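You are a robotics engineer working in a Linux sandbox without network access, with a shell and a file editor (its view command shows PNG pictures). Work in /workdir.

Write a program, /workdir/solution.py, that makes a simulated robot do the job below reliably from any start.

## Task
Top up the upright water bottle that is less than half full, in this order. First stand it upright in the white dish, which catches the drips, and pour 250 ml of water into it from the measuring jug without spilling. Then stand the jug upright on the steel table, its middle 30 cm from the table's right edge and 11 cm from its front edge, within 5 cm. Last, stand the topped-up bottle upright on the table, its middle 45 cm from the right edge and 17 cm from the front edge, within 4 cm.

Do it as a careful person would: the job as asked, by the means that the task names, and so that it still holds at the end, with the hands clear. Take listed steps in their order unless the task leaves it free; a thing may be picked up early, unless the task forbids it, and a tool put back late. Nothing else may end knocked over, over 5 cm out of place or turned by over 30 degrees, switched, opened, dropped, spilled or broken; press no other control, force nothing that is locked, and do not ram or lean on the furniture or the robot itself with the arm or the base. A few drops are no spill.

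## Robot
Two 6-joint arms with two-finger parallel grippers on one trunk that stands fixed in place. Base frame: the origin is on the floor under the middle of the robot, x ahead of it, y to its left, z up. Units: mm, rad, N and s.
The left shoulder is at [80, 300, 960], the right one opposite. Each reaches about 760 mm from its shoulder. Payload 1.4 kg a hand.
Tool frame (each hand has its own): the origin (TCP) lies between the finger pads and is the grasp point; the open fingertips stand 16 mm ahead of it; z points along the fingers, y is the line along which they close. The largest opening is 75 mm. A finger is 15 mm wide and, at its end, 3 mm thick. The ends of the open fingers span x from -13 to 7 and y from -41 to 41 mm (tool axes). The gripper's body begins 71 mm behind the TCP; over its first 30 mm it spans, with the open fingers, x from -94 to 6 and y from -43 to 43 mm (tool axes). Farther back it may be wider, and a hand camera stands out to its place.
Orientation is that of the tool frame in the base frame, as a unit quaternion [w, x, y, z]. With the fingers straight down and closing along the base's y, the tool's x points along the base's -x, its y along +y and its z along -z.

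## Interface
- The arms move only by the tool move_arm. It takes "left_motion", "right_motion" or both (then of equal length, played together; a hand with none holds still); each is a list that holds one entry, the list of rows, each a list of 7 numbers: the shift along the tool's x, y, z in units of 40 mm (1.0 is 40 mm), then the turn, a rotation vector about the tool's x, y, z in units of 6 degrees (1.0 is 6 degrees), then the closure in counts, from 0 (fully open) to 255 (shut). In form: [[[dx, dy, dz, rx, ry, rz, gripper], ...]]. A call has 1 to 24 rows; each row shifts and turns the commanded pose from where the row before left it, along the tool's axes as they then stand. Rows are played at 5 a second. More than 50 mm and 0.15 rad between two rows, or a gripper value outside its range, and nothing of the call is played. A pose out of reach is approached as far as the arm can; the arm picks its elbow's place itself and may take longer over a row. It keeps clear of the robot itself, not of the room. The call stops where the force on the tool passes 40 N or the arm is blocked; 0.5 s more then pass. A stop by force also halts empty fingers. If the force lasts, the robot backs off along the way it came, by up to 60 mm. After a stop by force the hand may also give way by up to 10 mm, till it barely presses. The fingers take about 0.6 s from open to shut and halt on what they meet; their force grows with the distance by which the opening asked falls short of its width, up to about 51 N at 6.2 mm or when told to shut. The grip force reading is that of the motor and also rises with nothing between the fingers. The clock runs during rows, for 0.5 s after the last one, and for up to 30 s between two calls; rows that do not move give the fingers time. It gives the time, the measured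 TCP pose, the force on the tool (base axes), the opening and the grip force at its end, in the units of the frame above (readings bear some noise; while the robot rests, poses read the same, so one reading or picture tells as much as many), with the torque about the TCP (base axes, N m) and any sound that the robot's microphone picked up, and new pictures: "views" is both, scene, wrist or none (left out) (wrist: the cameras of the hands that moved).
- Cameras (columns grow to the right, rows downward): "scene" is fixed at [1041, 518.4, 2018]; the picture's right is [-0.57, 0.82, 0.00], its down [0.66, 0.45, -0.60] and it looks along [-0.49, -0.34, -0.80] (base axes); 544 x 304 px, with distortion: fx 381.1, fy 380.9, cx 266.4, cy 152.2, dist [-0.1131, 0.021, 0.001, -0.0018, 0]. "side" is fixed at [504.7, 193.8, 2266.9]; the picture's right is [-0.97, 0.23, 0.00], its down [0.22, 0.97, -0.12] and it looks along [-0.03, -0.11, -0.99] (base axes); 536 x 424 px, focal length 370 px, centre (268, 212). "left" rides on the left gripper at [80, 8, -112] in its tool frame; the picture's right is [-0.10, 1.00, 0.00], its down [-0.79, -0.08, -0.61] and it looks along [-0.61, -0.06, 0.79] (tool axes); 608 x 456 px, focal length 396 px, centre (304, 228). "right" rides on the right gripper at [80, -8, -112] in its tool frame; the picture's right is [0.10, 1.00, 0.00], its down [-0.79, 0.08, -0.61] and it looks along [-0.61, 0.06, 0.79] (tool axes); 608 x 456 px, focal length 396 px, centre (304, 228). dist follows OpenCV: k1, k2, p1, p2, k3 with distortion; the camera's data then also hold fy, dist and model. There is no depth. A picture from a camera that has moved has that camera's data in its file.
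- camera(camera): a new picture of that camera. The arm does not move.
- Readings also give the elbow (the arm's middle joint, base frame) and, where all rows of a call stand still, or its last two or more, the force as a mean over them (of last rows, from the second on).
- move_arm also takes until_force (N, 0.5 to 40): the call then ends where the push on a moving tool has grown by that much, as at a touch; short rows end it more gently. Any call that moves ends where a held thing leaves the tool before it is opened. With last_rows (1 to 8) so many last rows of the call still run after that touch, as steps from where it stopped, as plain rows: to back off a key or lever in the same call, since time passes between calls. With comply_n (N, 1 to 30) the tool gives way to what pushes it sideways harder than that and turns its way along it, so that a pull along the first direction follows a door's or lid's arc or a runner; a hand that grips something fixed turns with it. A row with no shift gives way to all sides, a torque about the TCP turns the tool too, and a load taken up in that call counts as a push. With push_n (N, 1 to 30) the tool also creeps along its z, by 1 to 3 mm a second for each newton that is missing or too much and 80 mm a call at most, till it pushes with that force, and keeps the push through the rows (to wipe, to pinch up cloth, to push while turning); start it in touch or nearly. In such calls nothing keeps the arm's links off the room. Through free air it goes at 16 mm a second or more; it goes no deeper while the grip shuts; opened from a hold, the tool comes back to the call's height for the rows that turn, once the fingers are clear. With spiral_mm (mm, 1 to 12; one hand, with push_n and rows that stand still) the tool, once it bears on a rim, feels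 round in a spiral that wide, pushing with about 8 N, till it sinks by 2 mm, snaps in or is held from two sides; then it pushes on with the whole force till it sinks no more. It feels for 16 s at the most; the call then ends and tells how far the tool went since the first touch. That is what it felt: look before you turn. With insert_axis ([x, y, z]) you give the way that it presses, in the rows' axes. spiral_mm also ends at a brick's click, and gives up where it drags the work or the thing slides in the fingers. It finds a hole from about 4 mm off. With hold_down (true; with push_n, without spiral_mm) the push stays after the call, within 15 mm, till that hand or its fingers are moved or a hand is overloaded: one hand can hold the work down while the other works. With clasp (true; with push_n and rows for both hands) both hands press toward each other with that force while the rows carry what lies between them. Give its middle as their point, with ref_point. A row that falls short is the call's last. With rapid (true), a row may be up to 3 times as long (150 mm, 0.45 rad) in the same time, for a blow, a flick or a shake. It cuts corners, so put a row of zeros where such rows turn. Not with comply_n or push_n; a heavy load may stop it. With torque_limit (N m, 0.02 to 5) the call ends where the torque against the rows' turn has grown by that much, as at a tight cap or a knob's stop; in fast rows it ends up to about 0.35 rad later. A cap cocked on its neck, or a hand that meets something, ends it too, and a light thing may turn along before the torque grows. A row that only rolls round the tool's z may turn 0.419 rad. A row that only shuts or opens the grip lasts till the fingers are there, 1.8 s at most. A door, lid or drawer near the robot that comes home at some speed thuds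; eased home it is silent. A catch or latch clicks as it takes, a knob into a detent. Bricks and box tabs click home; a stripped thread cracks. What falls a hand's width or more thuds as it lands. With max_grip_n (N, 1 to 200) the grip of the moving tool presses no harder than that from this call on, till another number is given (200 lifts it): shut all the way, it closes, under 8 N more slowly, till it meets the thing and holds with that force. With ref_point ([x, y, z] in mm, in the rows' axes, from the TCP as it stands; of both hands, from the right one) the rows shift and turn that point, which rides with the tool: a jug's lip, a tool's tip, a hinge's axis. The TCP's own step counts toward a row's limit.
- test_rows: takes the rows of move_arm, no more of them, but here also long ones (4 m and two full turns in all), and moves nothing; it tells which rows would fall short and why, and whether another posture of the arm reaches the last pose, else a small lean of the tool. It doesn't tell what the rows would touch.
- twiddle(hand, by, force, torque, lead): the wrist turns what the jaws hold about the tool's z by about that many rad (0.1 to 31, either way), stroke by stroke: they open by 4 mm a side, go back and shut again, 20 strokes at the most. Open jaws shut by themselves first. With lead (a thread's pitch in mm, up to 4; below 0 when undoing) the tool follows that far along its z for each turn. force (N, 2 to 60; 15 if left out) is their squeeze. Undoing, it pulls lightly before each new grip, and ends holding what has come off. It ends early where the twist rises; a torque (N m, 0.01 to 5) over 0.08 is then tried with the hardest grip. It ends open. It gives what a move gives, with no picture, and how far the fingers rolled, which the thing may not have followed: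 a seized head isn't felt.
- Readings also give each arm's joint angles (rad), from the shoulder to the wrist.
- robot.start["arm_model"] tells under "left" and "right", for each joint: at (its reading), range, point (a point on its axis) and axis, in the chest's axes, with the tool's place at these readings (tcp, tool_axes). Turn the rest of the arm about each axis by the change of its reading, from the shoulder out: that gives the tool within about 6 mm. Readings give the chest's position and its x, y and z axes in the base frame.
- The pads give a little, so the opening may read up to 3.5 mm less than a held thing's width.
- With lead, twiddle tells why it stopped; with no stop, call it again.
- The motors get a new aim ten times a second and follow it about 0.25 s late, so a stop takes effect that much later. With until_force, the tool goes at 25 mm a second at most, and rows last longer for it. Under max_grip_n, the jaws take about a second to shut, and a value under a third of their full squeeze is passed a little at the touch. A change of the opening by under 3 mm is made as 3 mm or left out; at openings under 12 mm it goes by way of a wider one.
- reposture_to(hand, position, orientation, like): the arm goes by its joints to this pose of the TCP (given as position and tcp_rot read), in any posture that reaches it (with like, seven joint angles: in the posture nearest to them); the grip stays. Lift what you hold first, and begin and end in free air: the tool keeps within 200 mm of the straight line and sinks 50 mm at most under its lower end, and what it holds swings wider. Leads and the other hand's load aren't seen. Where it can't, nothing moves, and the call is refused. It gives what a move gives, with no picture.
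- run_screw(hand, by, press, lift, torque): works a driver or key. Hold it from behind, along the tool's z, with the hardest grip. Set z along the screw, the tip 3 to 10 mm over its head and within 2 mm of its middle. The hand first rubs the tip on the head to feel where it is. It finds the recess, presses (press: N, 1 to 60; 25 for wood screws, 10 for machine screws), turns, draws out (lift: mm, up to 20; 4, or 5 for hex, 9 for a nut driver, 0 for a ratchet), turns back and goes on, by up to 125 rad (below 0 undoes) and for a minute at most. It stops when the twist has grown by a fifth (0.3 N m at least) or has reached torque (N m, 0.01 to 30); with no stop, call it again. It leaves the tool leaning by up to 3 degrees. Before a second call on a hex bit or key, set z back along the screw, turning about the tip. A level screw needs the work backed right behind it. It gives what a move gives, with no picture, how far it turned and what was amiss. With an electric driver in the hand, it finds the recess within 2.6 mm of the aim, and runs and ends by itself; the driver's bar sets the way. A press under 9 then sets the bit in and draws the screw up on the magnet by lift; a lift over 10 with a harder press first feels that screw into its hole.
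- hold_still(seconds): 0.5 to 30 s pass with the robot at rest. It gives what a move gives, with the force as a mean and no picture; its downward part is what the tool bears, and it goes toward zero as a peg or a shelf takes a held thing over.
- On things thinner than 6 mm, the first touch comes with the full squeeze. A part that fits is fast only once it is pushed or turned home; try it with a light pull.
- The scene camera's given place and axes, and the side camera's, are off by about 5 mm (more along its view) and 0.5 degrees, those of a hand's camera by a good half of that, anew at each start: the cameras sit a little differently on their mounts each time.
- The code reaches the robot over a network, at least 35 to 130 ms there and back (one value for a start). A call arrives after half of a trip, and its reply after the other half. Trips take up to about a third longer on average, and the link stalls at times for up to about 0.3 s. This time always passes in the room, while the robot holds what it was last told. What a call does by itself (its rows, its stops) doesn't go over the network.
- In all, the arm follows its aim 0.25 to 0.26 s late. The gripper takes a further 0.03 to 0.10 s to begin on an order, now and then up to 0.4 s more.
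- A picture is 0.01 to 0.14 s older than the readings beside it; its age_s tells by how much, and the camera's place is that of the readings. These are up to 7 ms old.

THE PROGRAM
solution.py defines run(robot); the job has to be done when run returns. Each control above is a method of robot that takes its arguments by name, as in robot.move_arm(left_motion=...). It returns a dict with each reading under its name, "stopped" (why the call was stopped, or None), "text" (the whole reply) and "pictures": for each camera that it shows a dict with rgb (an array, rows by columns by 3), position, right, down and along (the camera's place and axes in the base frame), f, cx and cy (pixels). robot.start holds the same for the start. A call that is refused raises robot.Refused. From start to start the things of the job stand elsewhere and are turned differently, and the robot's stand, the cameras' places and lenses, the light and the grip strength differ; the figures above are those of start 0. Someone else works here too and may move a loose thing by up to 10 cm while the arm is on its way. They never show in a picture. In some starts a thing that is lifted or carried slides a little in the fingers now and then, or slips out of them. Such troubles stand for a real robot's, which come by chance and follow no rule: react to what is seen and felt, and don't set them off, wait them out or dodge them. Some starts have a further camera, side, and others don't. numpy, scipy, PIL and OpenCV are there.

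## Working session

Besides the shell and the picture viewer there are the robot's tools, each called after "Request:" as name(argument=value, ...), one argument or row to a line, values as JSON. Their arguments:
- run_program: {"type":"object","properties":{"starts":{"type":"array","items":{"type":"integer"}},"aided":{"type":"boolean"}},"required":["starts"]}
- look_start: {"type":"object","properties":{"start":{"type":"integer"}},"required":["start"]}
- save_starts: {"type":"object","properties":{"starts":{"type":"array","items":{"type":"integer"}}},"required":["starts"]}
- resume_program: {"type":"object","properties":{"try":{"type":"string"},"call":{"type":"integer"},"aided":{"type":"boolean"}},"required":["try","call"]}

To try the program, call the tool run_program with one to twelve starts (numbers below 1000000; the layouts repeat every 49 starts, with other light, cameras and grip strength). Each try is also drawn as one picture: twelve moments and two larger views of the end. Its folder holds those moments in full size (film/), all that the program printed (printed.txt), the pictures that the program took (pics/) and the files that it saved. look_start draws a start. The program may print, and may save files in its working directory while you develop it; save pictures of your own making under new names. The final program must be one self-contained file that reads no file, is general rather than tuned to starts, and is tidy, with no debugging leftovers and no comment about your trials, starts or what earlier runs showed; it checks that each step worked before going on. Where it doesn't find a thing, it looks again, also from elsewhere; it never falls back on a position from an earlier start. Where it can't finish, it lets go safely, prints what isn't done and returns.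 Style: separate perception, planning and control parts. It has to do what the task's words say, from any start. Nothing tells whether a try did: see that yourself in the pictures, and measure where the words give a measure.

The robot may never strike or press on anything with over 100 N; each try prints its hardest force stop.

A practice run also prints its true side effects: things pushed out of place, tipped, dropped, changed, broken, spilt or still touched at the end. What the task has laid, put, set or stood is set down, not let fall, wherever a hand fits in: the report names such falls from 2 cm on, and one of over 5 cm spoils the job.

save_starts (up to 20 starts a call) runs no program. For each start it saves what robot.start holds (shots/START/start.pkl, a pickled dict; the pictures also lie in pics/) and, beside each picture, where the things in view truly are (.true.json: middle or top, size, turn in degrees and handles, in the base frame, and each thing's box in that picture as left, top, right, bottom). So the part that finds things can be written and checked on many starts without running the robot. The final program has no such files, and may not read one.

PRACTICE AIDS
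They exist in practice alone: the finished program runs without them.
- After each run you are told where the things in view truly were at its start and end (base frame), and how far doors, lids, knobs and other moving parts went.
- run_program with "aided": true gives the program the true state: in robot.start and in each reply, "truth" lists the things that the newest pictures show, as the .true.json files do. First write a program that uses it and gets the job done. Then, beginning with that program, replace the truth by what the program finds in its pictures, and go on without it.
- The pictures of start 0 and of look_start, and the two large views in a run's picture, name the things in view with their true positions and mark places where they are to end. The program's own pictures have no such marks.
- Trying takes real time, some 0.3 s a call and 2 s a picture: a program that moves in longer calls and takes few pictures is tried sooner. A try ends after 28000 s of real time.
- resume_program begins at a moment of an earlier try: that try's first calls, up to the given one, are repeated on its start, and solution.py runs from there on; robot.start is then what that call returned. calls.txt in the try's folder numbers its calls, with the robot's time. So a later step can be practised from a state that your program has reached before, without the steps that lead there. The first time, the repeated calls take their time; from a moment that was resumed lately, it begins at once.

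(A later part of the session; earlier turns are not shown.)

```bash
cd /workdir; cat src/10_geometry.py src/20_shapes.py
```

```text
# ======================================================================================
# Geometry (poses are 4 by 4 frames, or arrays of them)
# ======================================================================================

rad = np.radians
UP = np.array([0.0, 0.0, 1.0])


def norm(v):
    return np.sqrt(np.einsum("...c,...c->...", v, v))


def unit(v):
    v = np.asarray(v, float)
    return v / (norm(v)[..., None] + 1e-12)


def wrap(angle):
    return (angle + np.pi) % (2 * np.pi) - np.pi


def heading(angle):
    return np.stack([np.cos(angle), np.sin(angle), np.zeros(np.shape(angle))], -1)


def bearing(v):
    return np.arctan2(v[..., 1], v[..., 0])


def skew(v):
    return np.cross(np.eye(3), np.asarray(v)[..., None, :])


def rotation(vector):
    angle = norm(np.asarray(vector, float))[..., None, None]
    cross = skew(unit(vector))
    return np.eye(3) + np.sin(angle) * cross + (1 - np.cos(angle)) * cross @ cross


def nearest_rotation(matrix):
    u, _, vt = np.linalg.svd(matrix)
    return u @ vt


def pose(position=(0, 0, 0), axes=np.eye(3)):
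    result = np.zeros(np.broadcast_shapes(np.shape(position)[:-1], np.shape(axes)[:-2]) + (4, 4))
    result[..., :3, :3], result[..., :3, 3], result[..., 3, 3] = axes, position, 1
    return result


def origin(frame):
    return frame[..., :3, 3]


def inverse(frame):
    back = frame[..., :3, :3].swapaxes(-1, -2)
    return pose(-(back @ frame[..., :3, 3:])[..., 0], back)


def apply(frame, points):
    points = np.asarray(points, float)
    moved = np.atleast_2d(points) @ frame[..., :3, :3].swapaxes(-1, -2) + frame[..., None, :3, 3]
    return moved[..., 0, :] if points.ndim == 1 else moved


def shifted(frame, shift):
    return pose(origin(frame) + shift, frame[..., :3, :3])


def nudged(frame, step):
    """The frame after a shift (3 numbers) and a turn (3 numbers) along its own axes."""
    return frame @ pose(step[..., :3], rotation(step[..., 3:]))


def step_between(a, b):
    """The step for which nudged(a, step) is b."""
    change = inverse(a) @ b
    turn = Rotation.from_matrix(change[..., :3, :3].reshape(-1, 3, 3)).as_rotvec()
    return np.concatenate([origin(change), turn.reshape(origin(change).shape)], -1)


def line_between(a, b, count):
    """So many poses on the straight way from a to b, without a itself."""
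    shares = np.arange(1, count + 1)[:, None] / count
    return nudged(a[..., None, :, :], step_between(a, b)[..., None, :] * shares)


def adjoint(frame):
    """Turns a small step along the frame's own axes into one along the outer axes."""
    axes = frame[:3, :3]
    return np.block([[axes, skew(origin(frame)) @ axes], [np.zeros((3, 3)), axes]])


def standing(position, yaw=0.0):
    return pose(position, rotation(np.multiply.outer(yaw, UP)))


def yaw_of(frame):
    return bearing(frame[..., :3, 0])


def tilt_of(frame):
    return np.arccos(np.clip(frame[..., 2, 2], -1, 1))


def apart(a, b):
    """The level distance between two points."""
    return norm((a - b)[..., :2])


def tool_pose(position, azimuth, pitch):
    """A tool that points toward the azimuth, dips by the pitch and closes level."""
    return standing(position, azimuth) @ pose(axes=rotation(np.multiply.outer(pitch + np.pi / 2, (0, 1, 0))))


def combinations(*choices):
    """For each list of choices, its value in every combination with the others."""
    return [grid.ravel() for grid in np.meshgrid(*choices, indexing="ij")]


def lattice(xs, ys, zs=(0,)):
    return np.stack(combinations(xs, ys, zs), 1).astype(float)


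def disc(radius, spacing):
    """The points of a level grid within a circle, the middle first."""
    steps = spacing * np.arange(-(radius // spacing), radius // spacing + 1)
    points = lattice(steps, steps)
    return points[np.argsort(norm(points))[:(norm(points) < radius).sum()]]


def circle(radius, height, count):
    """Points of a level circle, with their outward directions."""
    outward = heading(np.arange(count) * 2 * np.pi / count)
    return outward * radius + UP * height, outward


def resampled(line, spacing):
    """Evenly spaced points of a polyline, with its directions there."""
    line = np.asarray(line, float)
    length = np.r_[0, np.cumsum(norm(np.diff(line, axis=0)))]
    at = np.linspace(0, length[-1], int(length[-1] / spacing) + 2)
    points = np.stack([np.interp(at, length, column) for column in line.T], 1)
    return points, unit(np.gradient(points, axis=0))


class Chain:
    """The joints of one arm. A posture is six joint angles."""
    JOINTS = [0, 1, 3, 4, 5, 6]
    STIFFNESS = np.array([80, 80, 80, 10, 10, 10]) * 1e3  # N mm for each rad
    LEAST_ELBOW = 0.5

    def __init__(self, model, chest):
        def column(key):
            return np.array(model[key], float)[self.JOINTS]

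        self.zero = column("at")
        self.low, self.high = column("range").T
        self.low[2] = self.LEAST_ELBOW - 0.06
        self.points, self.axes = apply(chest, column("point")), unit(column("axis") @ chest[:3, :3].T)
        self.tool = chest @ pose(model["tcp"], nearest_rotation(np.transpose(model["tool_axes"])))
        self.screws = np.zeros((6, 4, 4))
        self.screws[:, :3, :3], self.screws[:, :3, 3] = skew(self.axes), np.cross(self.points, self.axes)

    def forward(self, posture):
        """The tool's pose, and a point and the direction of each joint's axis."""
        angles = (posture - self.zero)[..., None, None]
        moves = np.eye(4) + np.sin(angles) * self.screws + (1 - np.cos(angles)) * (self.screws @ self.screws)
        for k in range(1, 6):
            moves[..., k, :, :] = moves[..., k - 1, :, :] @ moves[..., k, :, :]
        turns = moves[..., :3, :3]
        return (moves[..., 5, :, :] @ self.tool, (turns @ self.points[..., None])[..., 0] + origin(moves),
                (turns @ self.axes[..., None])[..., 0])

    def solve(self, tools):
        """The postures for these tool poses, joint ranges aside, and by how much they miss."""
        posture = np.broadcast_to([0, 0.4, 1.5, 0.2, np.pi / 2, 0], tools.shape[:-2] + (6,)).copy()
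        wrist = apply(tools, (-43, 0, -200))
        turn = bearing(wrist - self.points[0]) - bearing(self.points[3] - self.points[0])
        posture[..., 0] = self.zero[0] + turn * self.axes[0, 2]
        for count in range(12):
            tool, points, axes = self.forward(posture)
            twist = np.cross(tool[..., :3, :3], tools[..., :3, :3], axis=-2).sum(-1) / 2
            error = np.concatenate([origin(tools) - origin(tool), 200 * twist], -1)
            if norm(error).max() < 0.02:
                break
            rows = np.concatenate([np.cross(axes, origin(tool)[..., None, :] - points), 200 * axes], -1)
            rows[..., 2, :] *= (posture[..., 2:3] > self.LEAST_ELBOW) | (count < 8)
            step = np.linalg.solve(rows @ rows.swapaxes(-1, -2) + 25 * np.eye(6), rows @ error[..., None])[..., 0]
            posture += step / np.maximum(np.abs(step).max(-1, keepdims=True) / 0.6, 1)
            posture[..., 2] = np.maximum(posture[..., 2], self.LEAST_ELBOW)
        return posture, norm(error)

    def margin(self, posture):
        """How far a posture is from the joints' limits, and from having the wrist over the shoulder."""
        links = np.diff(self.points[:4], axis=0) @ (heading(self.zero[0]) + 1j * UP)
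        bends = np.cumsum((posture - self.zero)[..., :3] * (0, 1, 1), -1)
        reach = (links * np.exp(-1j * bends)).real.sum(-1)
        return np.minimum(np.minimum(posture - self.low, self.high - posture).min(-1), (reach - 60) / 400)

    def sag(self, posture, centre):
        """How far each joint gives way to 1 N that hangs at this point of the tool."""
        tool, points, axes = self.forward(posture)
        return np.cross(axes, origin(tool @ pose(centre))[..., None, :] - points)[..., 2] / self.STIFFNESS


# ======================================================================================
# Perception: the shapes of the things (origin in the middle of the foot, z up)
# ======================================================================================

EDGE, BRIGHT, BLUE, RIDGE, GLINT = range(5)  # how a contour shows in a picture


def labelled(points, normals, kind):
    """A contour: its points, their outward normals across the line of sight, and their kinds."""
    return points, normals, np.full(len(points), kind)


def curve_contour(eye, points, directions, outward, kind):
    normals = unit(np.cross(points - eye, directions))
    normals *= np.where((normals * outward).sum(1) < 0, -1, 1)[:, None]
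    return labelled(points, normals, kind)


def ring_contour(eye, radius, height, count, kind):
    points, outward = circle(radius, height, count)
    return curve_contour(eye, points, np.cross(UP, outward), outward, kind)


def joined(*contours):
    return [np.concatenate(column) for column in zip(*contours)]


def chosen(contour, keep):
    return [column[keep] for column in contour]


class Solid:
    """A body of revolution, given by (radius, height) pairs from the foot up."""
    HULL = ()  # upright cylinders (x, radius, bottom, top) that enclose the whole thing
    BLUENESS = (-0.6, 0.35)  # the range of log(blue / red) in its middle
    BESIDE = np.array([-8.0, -5.0, 5.0, 8.0])  # pixels outward of its contour, where no edge should be
    ROUND = True

    def __init__(self, profile, spacing):
        self.samples, directions = resampled(profile, spacing)
        self.slopes = -directions[:, 0] / np.maximum(directions[:, 1], 1e-3)
        self.axis = np.outer(np.linspace(0.1, 0.85, 12) * profile[-1][1], UP)
        self.skin = np.concatenate([circle(radius, height, radius // 7 + 1)[0] + (x, 0, 0)
                                    for x, radius, bottom, top in self.HULL
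                                    for height in np.linspace(bottom, top, (top - bottom) // 70 + 2)])

    def radius_at(self, height):
        return np.interp(height, self.samples[:, 1], self.samples[:, 0], left=-99, right=-99)

    def distance(self, points):
        x, radius, bottom, top = np.transpose(self.HULL)
        beside = np.hypot(points[..., :1] - x, points[..., 1:2]) - radius
        beyond = np.maximum(bottom - points[..., 2:], points[..., 2:] - top)
        return box_distance(np.stack([beside, beyond], -1)).min(-1)

    def covers(self, eye, points, margin, in_front=True):
        """Whether the lines of sight to the points pass through the body."""
        rays = points - eye
        radii, heights = self.samples.T
        rise = np.where(np.abs(rays[:, 2:]) < 1e-6, 1e-6, rays[:, 2:])
        nearest = -(rays[:, :2] @ eye[:2])[:, None] / (rays[:, :2] ** 2).sum(1, keepdims=True)
        reach = np.c_[(heights - eye[2]) / rise, nearest]
        limits = np.c_[np.broadcast_to(radii, (len(rays), len(radii))), self.radius_at(eye[2] + nearest * rise)]
        inside = (norm(eye[:2] + reach[..., None] * rays[:, None, :2]) < limits + margin) & (reach > 0)
        return (inside & (reach < 1) if in_front else inside).any(1)

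    def silhouette(self, eye, kind):
        radii, heights = self.samples.T
        cosine = (radii - self.slopes * (eye[2] - heights)) / max(norm(eye[:2]), 1e-3)
        keep = np.tile(np.abs(cosine) < 1, 2)
        half = np.arccos(np.clip(cosine, -1, 1))
        outward = heading(bearing(eye) + np.r_[half, -half])[:, :2]
        points = np.c_[outward * np.tile(radii, 2)[:, None], np.tile(heights, 2)][keep]
        return labelled(points, unit(np.c_[outward, np.tile(self.slopes, 2)])[keep], kind)

    def outer(self, eye, *contours):
        """Those contour points that stand against the background."""
        contour = joined(*contours)
        return chosen(contour, ~self.covers(eye, contour[0], -0.4, in_front=False))


def box_distance(excess):
    """The signed distance to a box, from how far a point lies outside it along each axis."""
    return norm(np.maximum(excess, 0)) + np.minimum(excess.max(-1), 0)


class Dish(Solid):
    HULL = [(0, 61, 0, 41)]
    FLOOR = np.array([0.0, 0.0, 4.0])
    RIM, SLANT = (57.0, 41.0), 0.2  # radius and height
    SLACK = 22.0  # between its wall and a bottle in its middle

    def __init__(self):
        super().__init__([(50.7, 0), (58.5, 38)], 5)

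    def contours(self, eye):
        return joined(ring_contour(eye, 61.2, 40, 64, BRIGHT),
                      self.outer(eye, self.silhouette(eye, EDGE), ring_contour(eye, 50.7, 0, 28, EDGE)))


class Bottle(Solid):
    HULL = [(0, 32, 0, 195), (0, 16, 195, 233)]
    BLUENESS, BESIDE = (0.05, 3), np.array([5.0, 8.0])
    MOUTH = np.array([0.0, 0.0, 232.5])
    WALL, EMPTY_WEIGHT = 0.2, 0.25

    def __init__(self):
        super().__init__([(28.3, 1.5), (31.7, 6.5), (31.9, 48), (31.6, 86), (31.2, 98), (29.6, 110),
                          (27.6, 122), (25.4, 134), (26.5, 146), (29.1, 158), (31.4, 170), (31.3, 182),
                          (28.5, 192), (22.5, 200), (17.6, 206), (12.2, 211), (12.9, 220), (12.6, 232)], 4)
        self.levels = np.arange(3.0, 232.0)
        self.volumes = np.cumsum(np.pi * (self.radius_at(self.levels) - self.WALL) ** 2) / 1000

    def volume(self, level):
        return np.interp(level, self.levels, self.volumes)

    def level(self, volume):
        return np.interp(volume, self.volumes, self.levels)

    def contours(self, eye):
        return self.outer(eye, self.silhouette(eye, BLUE), ring_contour(eye, 28.3, 1.2, 36, BLUE),
                          ring_contour(eye, 12.6, 232.5, 32, BLUE))


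class BareJug(Solid):
    """The jug without its spout and handle, for as long as their direction is unknown."""
    HULL = [(0, 105, 0, 145)]
    HEIGHT, SLANT, SPOUT = 144.8, 0.0675, 0.0
    RIM = (58.0, HEIGHT - 2)

    def __init__(self):
        super().__init__([(50.6, 1.7), (59.9, 139.3)], 7)
        angles = np.linspace(-np.pi, np.pi, 361)
        spout = self.SPOUT * np.exp(-np.abs(angles / 0.3) ** 1.93)
        rim = heading(angles) * (58.6 + spout)[:, None] + UP * self.HEIGHT
        self.rim, self.front_rim = resampled(rim, 4.5), resampled(rim[160:201], 4.5)
        heights = np.r_[8:112:7, 112:143:3][:, None]
        radii = 50.5 + self.SLANT * heights + spout * np.clip((heights - 122) / 22.8, 0, 1) ** 1.2
        self.wall = heading(angles) * radii[..., None] + UP * heights[..., None]
        self.wall_normals = unit(np.cross(np.gradient(self.wall, axis=1), np.gradient(self.wall, axis=0)))

    def contours(self, eye):
        points, directions = self.rim
        rim = curve_contour(eye, points, directions, points * (1, 1, 0), RIDGE)
        facing = (self.wall_normals * (self.wall - eye)).sum(-1)
        grazed = np.nonzero(facing[:, 1:] * facing[:, :-1] < 0)
        return joined(rim, self.outer(eye, labelled(self.wall[grazed], self.wall_normals[grazed], EDGE),
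                                      ring_contour(eye, 50.6, 1.7, 48, EDGE)))


class Jug(BareJug):
    """x points to the spout; the handle's bar stands on the other side."""
    HULL = [(0, 56, 0, 75), (0, 60, 75, 145), (60, 11, 125, 145), (-93, 12, 28, 136), (-72, 12, 122, 137)]
    SPOUT, ROUND = 11.6, False
    MIDDLE = np.array([-8.0, 0.0, 0.0])
    LIP = np.array([70.3, 0.0, BareJug.HEIGHT])
    FRONT = np.array([LIP, (58.7, 0, 122), (50.6, 0, 0)])  # the wall under the lip

    def __init__(self):
        super().__init__()
        self.bar = resampled([(-60, 0, 129.6), (-84.5, 0, 131), (-93, 0, 127.4), (-96.4, 0, 119), (-93, 0, 32)], 5)
        self.tilts = rad(np.arange(0, 96, 2))
        self.capacities = np.array([self._capacity(tilt) for tilt in self.tilts])

    def _capacity(self, tilt):
        x, z, _ = lattice(np.arange(-59, 60, 2), np.arange(5, 145, 2)).T
        widths = 2 * np.sqrt(np.maximum((47.4 + self.SLANT * z) ** 2 - x ** 2, 0))
        depths = (self.LIP[2] - z) * np.cos(tilt) - (self.LIP[0] - x) * np.sin(tilt)
        return (widths * np.clip(depths / 2 + 0.5, 0, 1)).sum() * 4 / 1000

    def capacity(self, tilt):
        """How much it holds at this tilt."""
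        return np.interp(tilt, self.tilts, self.capacities)

    def brimming_tilt(self, volume):
        return np.interp(-volume, -self.capacities, self.tilts)

    def bar_sides(self, eye):
        """The bar's middle line, the direction across it as seen, and the way to its contour."""
        points, directions = self.bar
        across = unit(np.cross(points - eye, directions))
        axes = np.array([5.6, 11.3, 5.6])
        return points, across, axes ** 2 * across / norm(axes * across)[..., None]

    def contours(self, eye):
        points, across, reach = self.bar_sides(eye)
        bar = joined(labelled(points + reach, across, EDGE), labelled(points - reach, -across, EDGE))
        return joined(super().contours(eye), chosen(bar, ~self.covers(eye, bar[0], 1)))


class TableTop:
    """The origin is the front right corner. The front edge shines, and a seam near the right edge glints."""
    BESIDE, ROUND = Solid.BESIDE, False
    KINDS = [RIDGE, GLINT, EDGE]  # of the front edge, the seam and the right edge

    def __init__(self, width):
        lines = [((0, 0), (0, width)), ((0, 38), (250, 38)), ((0, 0), (210, 0))]
        self.lines = [(*resampled(np.c_[ends, (0, 0)], 6), kind) for ends, kind in zip(lines, self.KINDS)]

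    def contours(self, eye):
        return joined(*(curve_contour(eye, points, directions, np.cross(directions, UP), kind)
                        for points, directions, kind in self.lines))


class Balls:
    """An arm or a thing, as far as it hides others."""

    def __init__(self, centres, radii):
        self.centres, self.radii = centres, radii

    def covers(self, eye, points, margin):
        return (self.sight_gaps(eye, points) < margin).any(-1)

    def sight_gaps(self, eye, points):
        """By how much each line of sight misses each ball."""
        rays, centres = (points - eye)[..., None, :], self.centres - eye[..., None, :]
        shares = np.clip((rays * centres).sum(-1) / norm(rays) ** 2, 0, 1)
        return norm(rays * shares[..., None] - centres) - self.radii


TABLE, CORNER = TableTop(1200), TableTop(250)
DISH, BOTTLE, JUG, BARE_JUG = Dish(), Bottle(), Jug(), BareJug()
WATER_WEIGHT = 0.00981  # N for each ml
```

```bash
cd /workdir; cat src/30_edges.py
```

```text
# ======================================================================================
# Perception: pictures, and the fit of a shape's contours to their edges
# ======================================================================================

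# The own gripper in the left hand's picture, wide open and shut (the right one is mirrored).
FINGERS_OPEN = np.array([
    [(197, 188), (158, 238), (36, 350), (25, 378), (100, 456), (207, 456), (208, 205)],
    [(403, 170), (447, 218), (557, 303), (603, 380), (560, 456), (432, 456), (397, 200)]])
FINGERS_SHUT = np.array([
    [(299, 178), (275, 228), (197, 335), (186, 362), (170, 456), (315, 456), (305, 195)],
    [(305, 178), (335, 226), (418, 318), (440, 372), (520, 456), (315, 456), (300, 195)]])
RACK = np.array([(110, 424), (305, 418), (305, 366), (590, 348), (560, 456), (110, 456)])
RACK_SHUT = np.array([(90, 412), (175, 378), (450, 356), (525, 395), (525, 456), (90, 456)])


class Picture:
    """One camera picture with its lens, the pixels not hidden by the hand, and its edges."""

    def __init__(self, name, data, opening=75.0, scale=1.0):
        self.name = name
        self.frame = pose(data["position"], nearest_rotation(np.c_[data["right"], data["down"], data["along"]]))
        self.focal = np.array([data["f"], data.get("fy", data["f"])]) * scale
        self.centre = np.array([data["cx"], data["cy"]]) * scale - 0.5
        self.distortion = data.get("dist")
        self.rgb = cv2.resize(np.asarray(data["rgb"], np.uint8), None, fx=scale, fy=scale, interpolation=cv2.INTER_AREA)
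        self.log = np.log(cv2.GaussianBlur(self.rgb.astype(np.float32), (0, 0), 0.8) + 20)
        self.clear = self._clear_pixels(opening)
        self._maps = {}

    def _clear_pixels(self, opening):
        hidden = np.zeros((456, 608), np.uint8)
        share = np.clip(opening / 75, 0, 1)
        for part in [*(FINGERS_OPEN * share + FINGERS_SHUT * (1 - share)), RACK * share + RACK_SHUT * (1 - share)]:
            cv2.fillPoly(hidden, [np.int32(part)], 1)
        hidden = cv2.flip(hidden, 1) if self.name == "right" else hidden
        hidden = cv2.dilate(hidden, cv2.getStructuringElement(cv2.MORPH_ELLIPSE, (27, 27)))
        hidden = cv2.resize(hidden, self.rgb.shape[1::-1], interpolation=cv2.INTER_NEAREST)
        hidden[:3], hidden[-3:], hidden[:, :3], hidden[:, -3:] = 1, 1, 1, 1
        return hidden == 0

    def pixels(self, points):
        """Where points, given in the camera's frame, show."""
        xy = points[..., :2] / np.maximum(points[..., 2:], 1.0)
        if self.distortion is not None:
            k1, k2, p1, p2, k3 = self.distortion
            x, y = xy[..., 0], xy[..., 1]
            r2 = np.minimum(x * x + y * y, 1.5)
            scale = 1 + r2 * (k1 + r2 * (k2 + r2 * k3))
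            xy = np.stack([x * scale + 2 * p1 * x * y + p2 * (r2 + 2 * x * x),
                           y * scale + 2 * p2 * x * y + p1 * (r2 + 2 * y * y)], -1)
        return xy * self.focal + self.centre

    def lookup(self, image, pixels):
        """The nearest pixel's value; the border's for what lies outside."""
        rows, columns = self.clear.shape
        return image[..., np.clip(np.rint(pixels[..., 1]), 0, rows - 1).astype(int),
                     np.clip(np.rint(pixels[..., 0]), 0, columns - 1).astype(int)]

    def sees(self, points, blockers=()):
        """Which points show. blockers are (solid, pose in the camera's frame) pairs."""
        seen = (points[..., 2] > 30) & self.lookup(self.clear, self.pixels(points))
        for solid, frame in blockers:
            back = inverse(frame)
            seen &= ~solid.covers(origin(back), apply(back, points.reshape(-1, 3)), margin=3).reshape(seen.shape)
        return seen

    def depth_in_view(self, points):
        """How many pixels the points show inside the clear part of the picture (below 0 outside)."""
        if "depth" not in self._maps:
            inner, outer = (cv2.distanceTransform(np.uint8(mask), cv2.DIST_L2, 3) for mask in (self.clear, ~self.clear))
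            self._maps["depth"] = inner - outer
        pixels = self.pixels(points)
        beyond = norm(pixels - np.clip(pixels, 0, self.clear.shape[::-1]))
        return np.maximum(self.lookup(self._maps["depth"], pixels) - beyond, -1000) - 1000 * (points[..., 2] < 30)

    def sample(self, pixels):
        """Log colours at sub-pixel places (an array of rows by columns by 2)."""
        pixels = np.ascontiguousarray(np.clip(pixels, -9999, 9999), np.float32)
        return cv2.remap(self.log, pixels, None, cv2.INTER_LINEAR, borderMode=cv2.BORDER_REPLICATE)

    def strength(self, kinds, pixels, normals, offsets):
        """Evidence (0 to 1) for each contour point at each offset along its outward normal."""
        along = normals[:, ::-1] * (1, -1)
        line = pixels[:, None] + offsets[:, None] * normals[:, None]

        def band(across):
            places = line + across * normals[:, None]
            return [self.sample(places + side * along[:, None]) for side in (-2, 0, 2)]

        def mean(across):
            return sum(band(across)) / 3

        before, middle, after = band(0)
        middle = (before + middle + after) / 3
        return edge_evidence(kinds[:, None], mean(-1) - mean(1), (after - before) / 2,
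                             middle - mean(-2.5), middle - mean(2.5))

    def coarse_map(self, kind, sector):
        """Evidence near each pixel for a contour whose normal lies in one of 16 sectors."""
        sector %= 16 if kind in (BRIGHT, BLUE) else 8
        if (kind, sector) not in self._maps:
            normal = heading(sector * np.pi / 8)[:2]
            along = normal[::-1] * (1, -1)

            def moved(image, by):
                return cv2.warpAffine(image, np.c_[np.eye(2), -by], image.shape[1::-1],
                                      borderMode=cv2.BORDER_REPLICATE)

            before, after = moved(self.log, -2 * along), moved(self.log, 2 * along)
            mean = (before + self.log + after) / 3
            sides = [mean - moved(mean, side * normal) for side in (-2.5, 2.5)] if kind >= RIDGE else [0, 0]
            evidence = edge_evidence(kind, moved(mean, -normal) - moved(mean, normal),
                                     (after - before) / 2, *sides)
            evidence = cv2.GaussianBlur(cv2.dilate(evidence, np.ones((3, 3))), (0, 0), 1.2)
            evidence -= 0.7 * cv2.blur(evidence, (21, 21))
            self._maps[kind, sector] = np.where(self.clear, evidence, 0.04).astype(np.float16)
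        return self._maps[kind, sector]


def edge_evidence(kinds, fall, drift, over_inside, over_outside):
    """Rates colour changes across (fall) and along (drift) a contour, by the contour's kind."""
    def size(change):
        return np.sqrt(np.einsum("...c,...c->...", change, change) / 3)

    def light(change):
        return (change[..., 0] + change[..., 1] + change[..., 2]) / 3

    rules = {
        EDGE: lambda: size(fall) / 0.05,
        BRIGHT: lambda: light(fall) / 0.10,
        BLUE: lambda: np.maximum(fall[..., 2] - fall[..., 0], 0) / 0.14 + size(fall) / 0.16,
        RIDGE: lambda: np.minimum(light(over_inside), light(over_outside)) / 0.035,
        GLINT: lambda: (np.abs(light(over_inside + over_outside)) - np.abs(light(over_inside - over_outside))
                        + 2 * size(drift)) / 0.2,
    }
    value = sum((kinds == kind) * rules[kind]() for kind in np.unique(kinds).tolist())
    value = np.maximum(value - size(drift) / 0.12, 0).astype(np.float32)
    return value / (1 + value)


class Outline:
    """The visible contour points of a shape in a picture, and how they move with its pose."""

    def __init__(self, picture, shape, frame, blockers=()):
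        """frame is the shape's pose in the camera's frame."""
        points, normals, kinds = shape.contours(origin(inverse(frame)))
        seen = apply(frame, points)
        keep = picture.sees(seen, blockers)
        self.share = keep.mean() if len(keep) else 0.0
        points, self.kinds, seen = points[keep], kinds[keep], seen[keep]
        self.pixels = picture.pixels(seen)
        self.normals = unit((normals[keep] @ frame[:3, :3].T)[:, :2])
        axes = np.broadcast_to(np.eye(3), (len(seen), 3, 3))
        motion = np.concatenate([axes, np.cross(axes, points[:, None])], 1) @ frame[:3, :3].T
        steps = np.array([0.1, 0.1, 0.1, 1e-3, 1e-3, 1e-3])[:, None]
        self.flow = (picture.pixels(seen[:, None] + motion * steps) - self.pixels[:, None]) / steps

    def coarse_scores(self, picture, steps):
        """How well the contours meet edges after each of these small steps of the pose."""
        pixels = self.pixels + np.einsum("hk,nkc->hnc", steps, self.flow)
        sectors = np.rint(np.arctan2(self.normals[:, 1], self.normals[:, 0]) * 8 / np.pi).astype(int) % 16
        total = np.zeros(len(steps))
        for kind, sector in set(zip(self.kinds.tolist(), sectors.tolist())):
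            group = (self.kinds == kind) & (sectors == sector)
            total += picture.lookup(picture.coarse_map(kind, sector), pixels[:, group]).sum(1, dtype=float)
        return total / max(len(self.pixels), 1)

    def matches(self, picture, reach):
        """For each point: the offset (pixels) to the best edge within reach, and its evidence."""
        offsets = np.arange(-reach - 0.5, reach + 0.6, 0.5)
        evidence = picture.strength(self.kinds, self.pixels, self.normals, offsets)
        inner = evidence[:, 1:-1]
        peaks = inner * (inner >= evidence[:, :-2]) * (inner >= evidence[:, 2:])
        best = 1 + np.argmax(peaks * np.exp(-0.5 * (offsets[1:-1] / reach) ** 2), 1)
        low, top, high = (evidence[np.arange(len(best)), best + k] for k in (-1, 0, 1))
        fine = np.clip(0.25 * (high - low) / np.maximum(2 * top - low - high, 1e-6), -0.25, 0.25)
        return offsets[best] + fine, peaks[np.arange(len(best)), best - 1]


Fit = namedtuple("Fit", "frame information pull score kind_scores share surprise")
Fit.__doc__ = """A shape's fitted pose in the camera's frame. information and pull are the normal
equations of the edges alone, for a step from that pose; kind_scores rate each kind of contour apart;
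share tells how much of the contours is in view, and surprise how many standard deviations the pose
lies off the expected one."""


def refine_fit(picture, shape, expected, spread, step, blockers=(), reaches=(4, 3, 2, 1.5, 1.5)):
    """Draws a shape's contours onto the nearest edges, beginning a step off the expected pose."""
    prior = np.linalg.inv(spread)
    for reach in reaches:
        outline = Outline(picture, shape, nudged(expected, step), blockers)
        if len(outline.pixels) < 12:
            return None
        offsets, evidence = outline.matches(picture, reach)
        rows = np.einsum("nkc,nc->nk", outline.flow, outline.normals)
        change = np.zeros(6)
        for _ in range(4):
            closeness = 1 / (1 + ((offsets - rows @ change) / (0.5 * reach)) ** 2) ** 2
            weights = evidence ** 2 * closeness * min(1.0, 100 / len(rows)) / 0.8 ** 2
            information = rows.T @ (rows * weights[:, None])
            pull = rows.T @ (weights * (offsets + rows @ step))
            change = np.linalg.solve(information + prior, pull) - step
        step = step + change
    beside = picture.strength(outline.kinds, outline.pixels, outline.normals, shape.BESIDE)
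    scores = evidence * np.sqrt(closeness) - 0.7 * beside.mean(1)
    groups = outline.kinds == np.arange(GLINT + 1)[:, None]
    return Fit(nudged(expected, step), information, pull - information @ step, scores.mean(),
               groups @ scores / np.maximum(groups.sum(1), 15), outline.share, np.sqrt(step @ prior @ step))


def fit_shape(picture, shape, expected, spread, blockers=(), tries=4):
    """The best fit of a shape near its expected pose (with covariance spread), or None."""
    outline = Outline(picture, shape, expected, blockers)
    if len(outline.pixels) < 12:
        return None
    root = np.linalg.cholesky(spread)
    gain = np.einsum("nkc,kj->jnc", outline.flow, root).reshape(6, -1) / np.sqrt(len(outline.pixels))
    axes, sizes, _ = np.linalg.svd(gain, full_matrices=False)
    root = root @ axes

    def rate(draws):
        return outline.coarse_scores(picture, draws @ root.T) - 0.004 * (draws ** 2).sum(-1)

    draws = np.r_[np.zeros((1, 6)), RANDOM.normal(size=(int(np.clip(np.prod(1 + sizes[:3]) * 3, 100, 5000)), 6))]
    draws[:, :3] *= 1.3
    scores, seeds = rate(draws), []
    for _ in range(tries):
        best = draws[np.argmax(scores)]
        scores[norm((draws - best) * sizes) < 6] = -9
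        for width in (3.0, 2.0, 1.5, 1.0):
            near = best + np.r_[np.zeros((1, 6)), RANDOM.normal(size=(80, 6)) * np.minimum(width / (sizes + 1e-9), 0.7)]
            best = near[np.argmax(rate(near))]
        if all(norm((best - seed) * sizes) > 1.5 for seed in seeds):
            seeds.append(best)
        if scores.max() == -9:
            break
    fits = [refine_fit(picture, shape, expected, spread, root @ seed, blockers) for seed in seeds]
    return max(filter(None, fits), key=lambda fit: fit.score - 0.004 * fit.surprise ** 2, default=None)


def scan(picture, shape, plane, low, high, blockers, count):
    """The likeliest poses (in the camera's frame) of a shape that stands on a part of a plane."""
    tile, found = 60, []
    offsets = lattice(np.arange(-30, 30, 4), np.arange(-30, 30, 4), (-8, 0, 8))
    for middle in lattice(*(np.arange(low[k] + tile / 2, high[k] + tile / 2, tile) for k in (0, 1))):
        if picture.sees(apply(plane, middle + shape.skin)).mean() < 0.4:
            continue
        outline = Outline(picture, shape, plane @ pose(middle), blockers)
        scores = outline.coarse_scores(picture, np.c_[offsets, 0 * offsets]) * np.sqrt(outline.share)
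        found.append((scores.max(), middle + offsets[np.argmax(scores)]))
    spots = []
    for _, spot in sorted(found, key=lambda entry: -entry[0]):
        if all(apart(spot, other) > 20 for other in spots):
            spots.append(spot)
    return [plane @ pose(spot) for spot in spots[:count]]


def tinted_share(picture, shape, frame, blockers):
    """How much of a shape's middle shows in the right colour."""
    points = apply(frame, shape.axis)
    colours = picture.sample(picture.pixels(points)[None])[0]
    blueness = colours[:, 2] - colours[:, 0]
    wrong = (blueness < shape.BLUENESS[0]) | (blueness > shape.BLUENESS[1])
    return 1 - np.mean(wrong & picture.sees(points, blockers))


YAWS = rad(np.arange(0, 360, 3))


def yaw_votes(picture, frame, blockers):
    """For the jug turned by each of YAWS about the frame's z: the evidence that its handle shows as a
    pale band, and that its rim bulges to the spout."""
    frames = frame @ standing((0, 0, 0), YAWS)
    eyes = origin(inverse(frames))[:, None]
    points, _, reach = JUG.bar_sides(eyes)
    middles = picture.pixels(apply(frames, points))
    halves = picture.pixels(apply(frames, points + reach)) - middles
    inside = sum(picture.sample(middles + side * (halves - unit(halves))) for side in (-1, 0, 1)) / 3
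    outside = np.maximum(*(picture.sample(middles + side * (halves + 2.5 * unit(halves))) for side in (-1, 1)))
    seen = picture.sees(apply(frames, points), [*blockers, (JUG, frame)])
    votes = (np.clip((inside - outside)[..., 0] / 0.1, -1, 1) * seen).mean(1)
    for shape, weight in ((JUG, 0.7), (BARE_JUG, -0.7)):
        points, directions = shape.front_rim
        normals = unit((np.cross(points - eyes, directions) @ frames[:, :3, :3].swapaxes(1, 2))[..., :2]).reshape(-1, 2)
        points = apply(frames, points).reshape(-1, 3)
        ridges = picture.strength(np.full(len(points), RIDGE), picture.pixels(points), normals, np.arange(-1.0, 2))
        votes += weight * (ridges.max(1) * picture.sees(points, blockers)).reshape(len(YAWS), -1).mean(1)
    return votes
```

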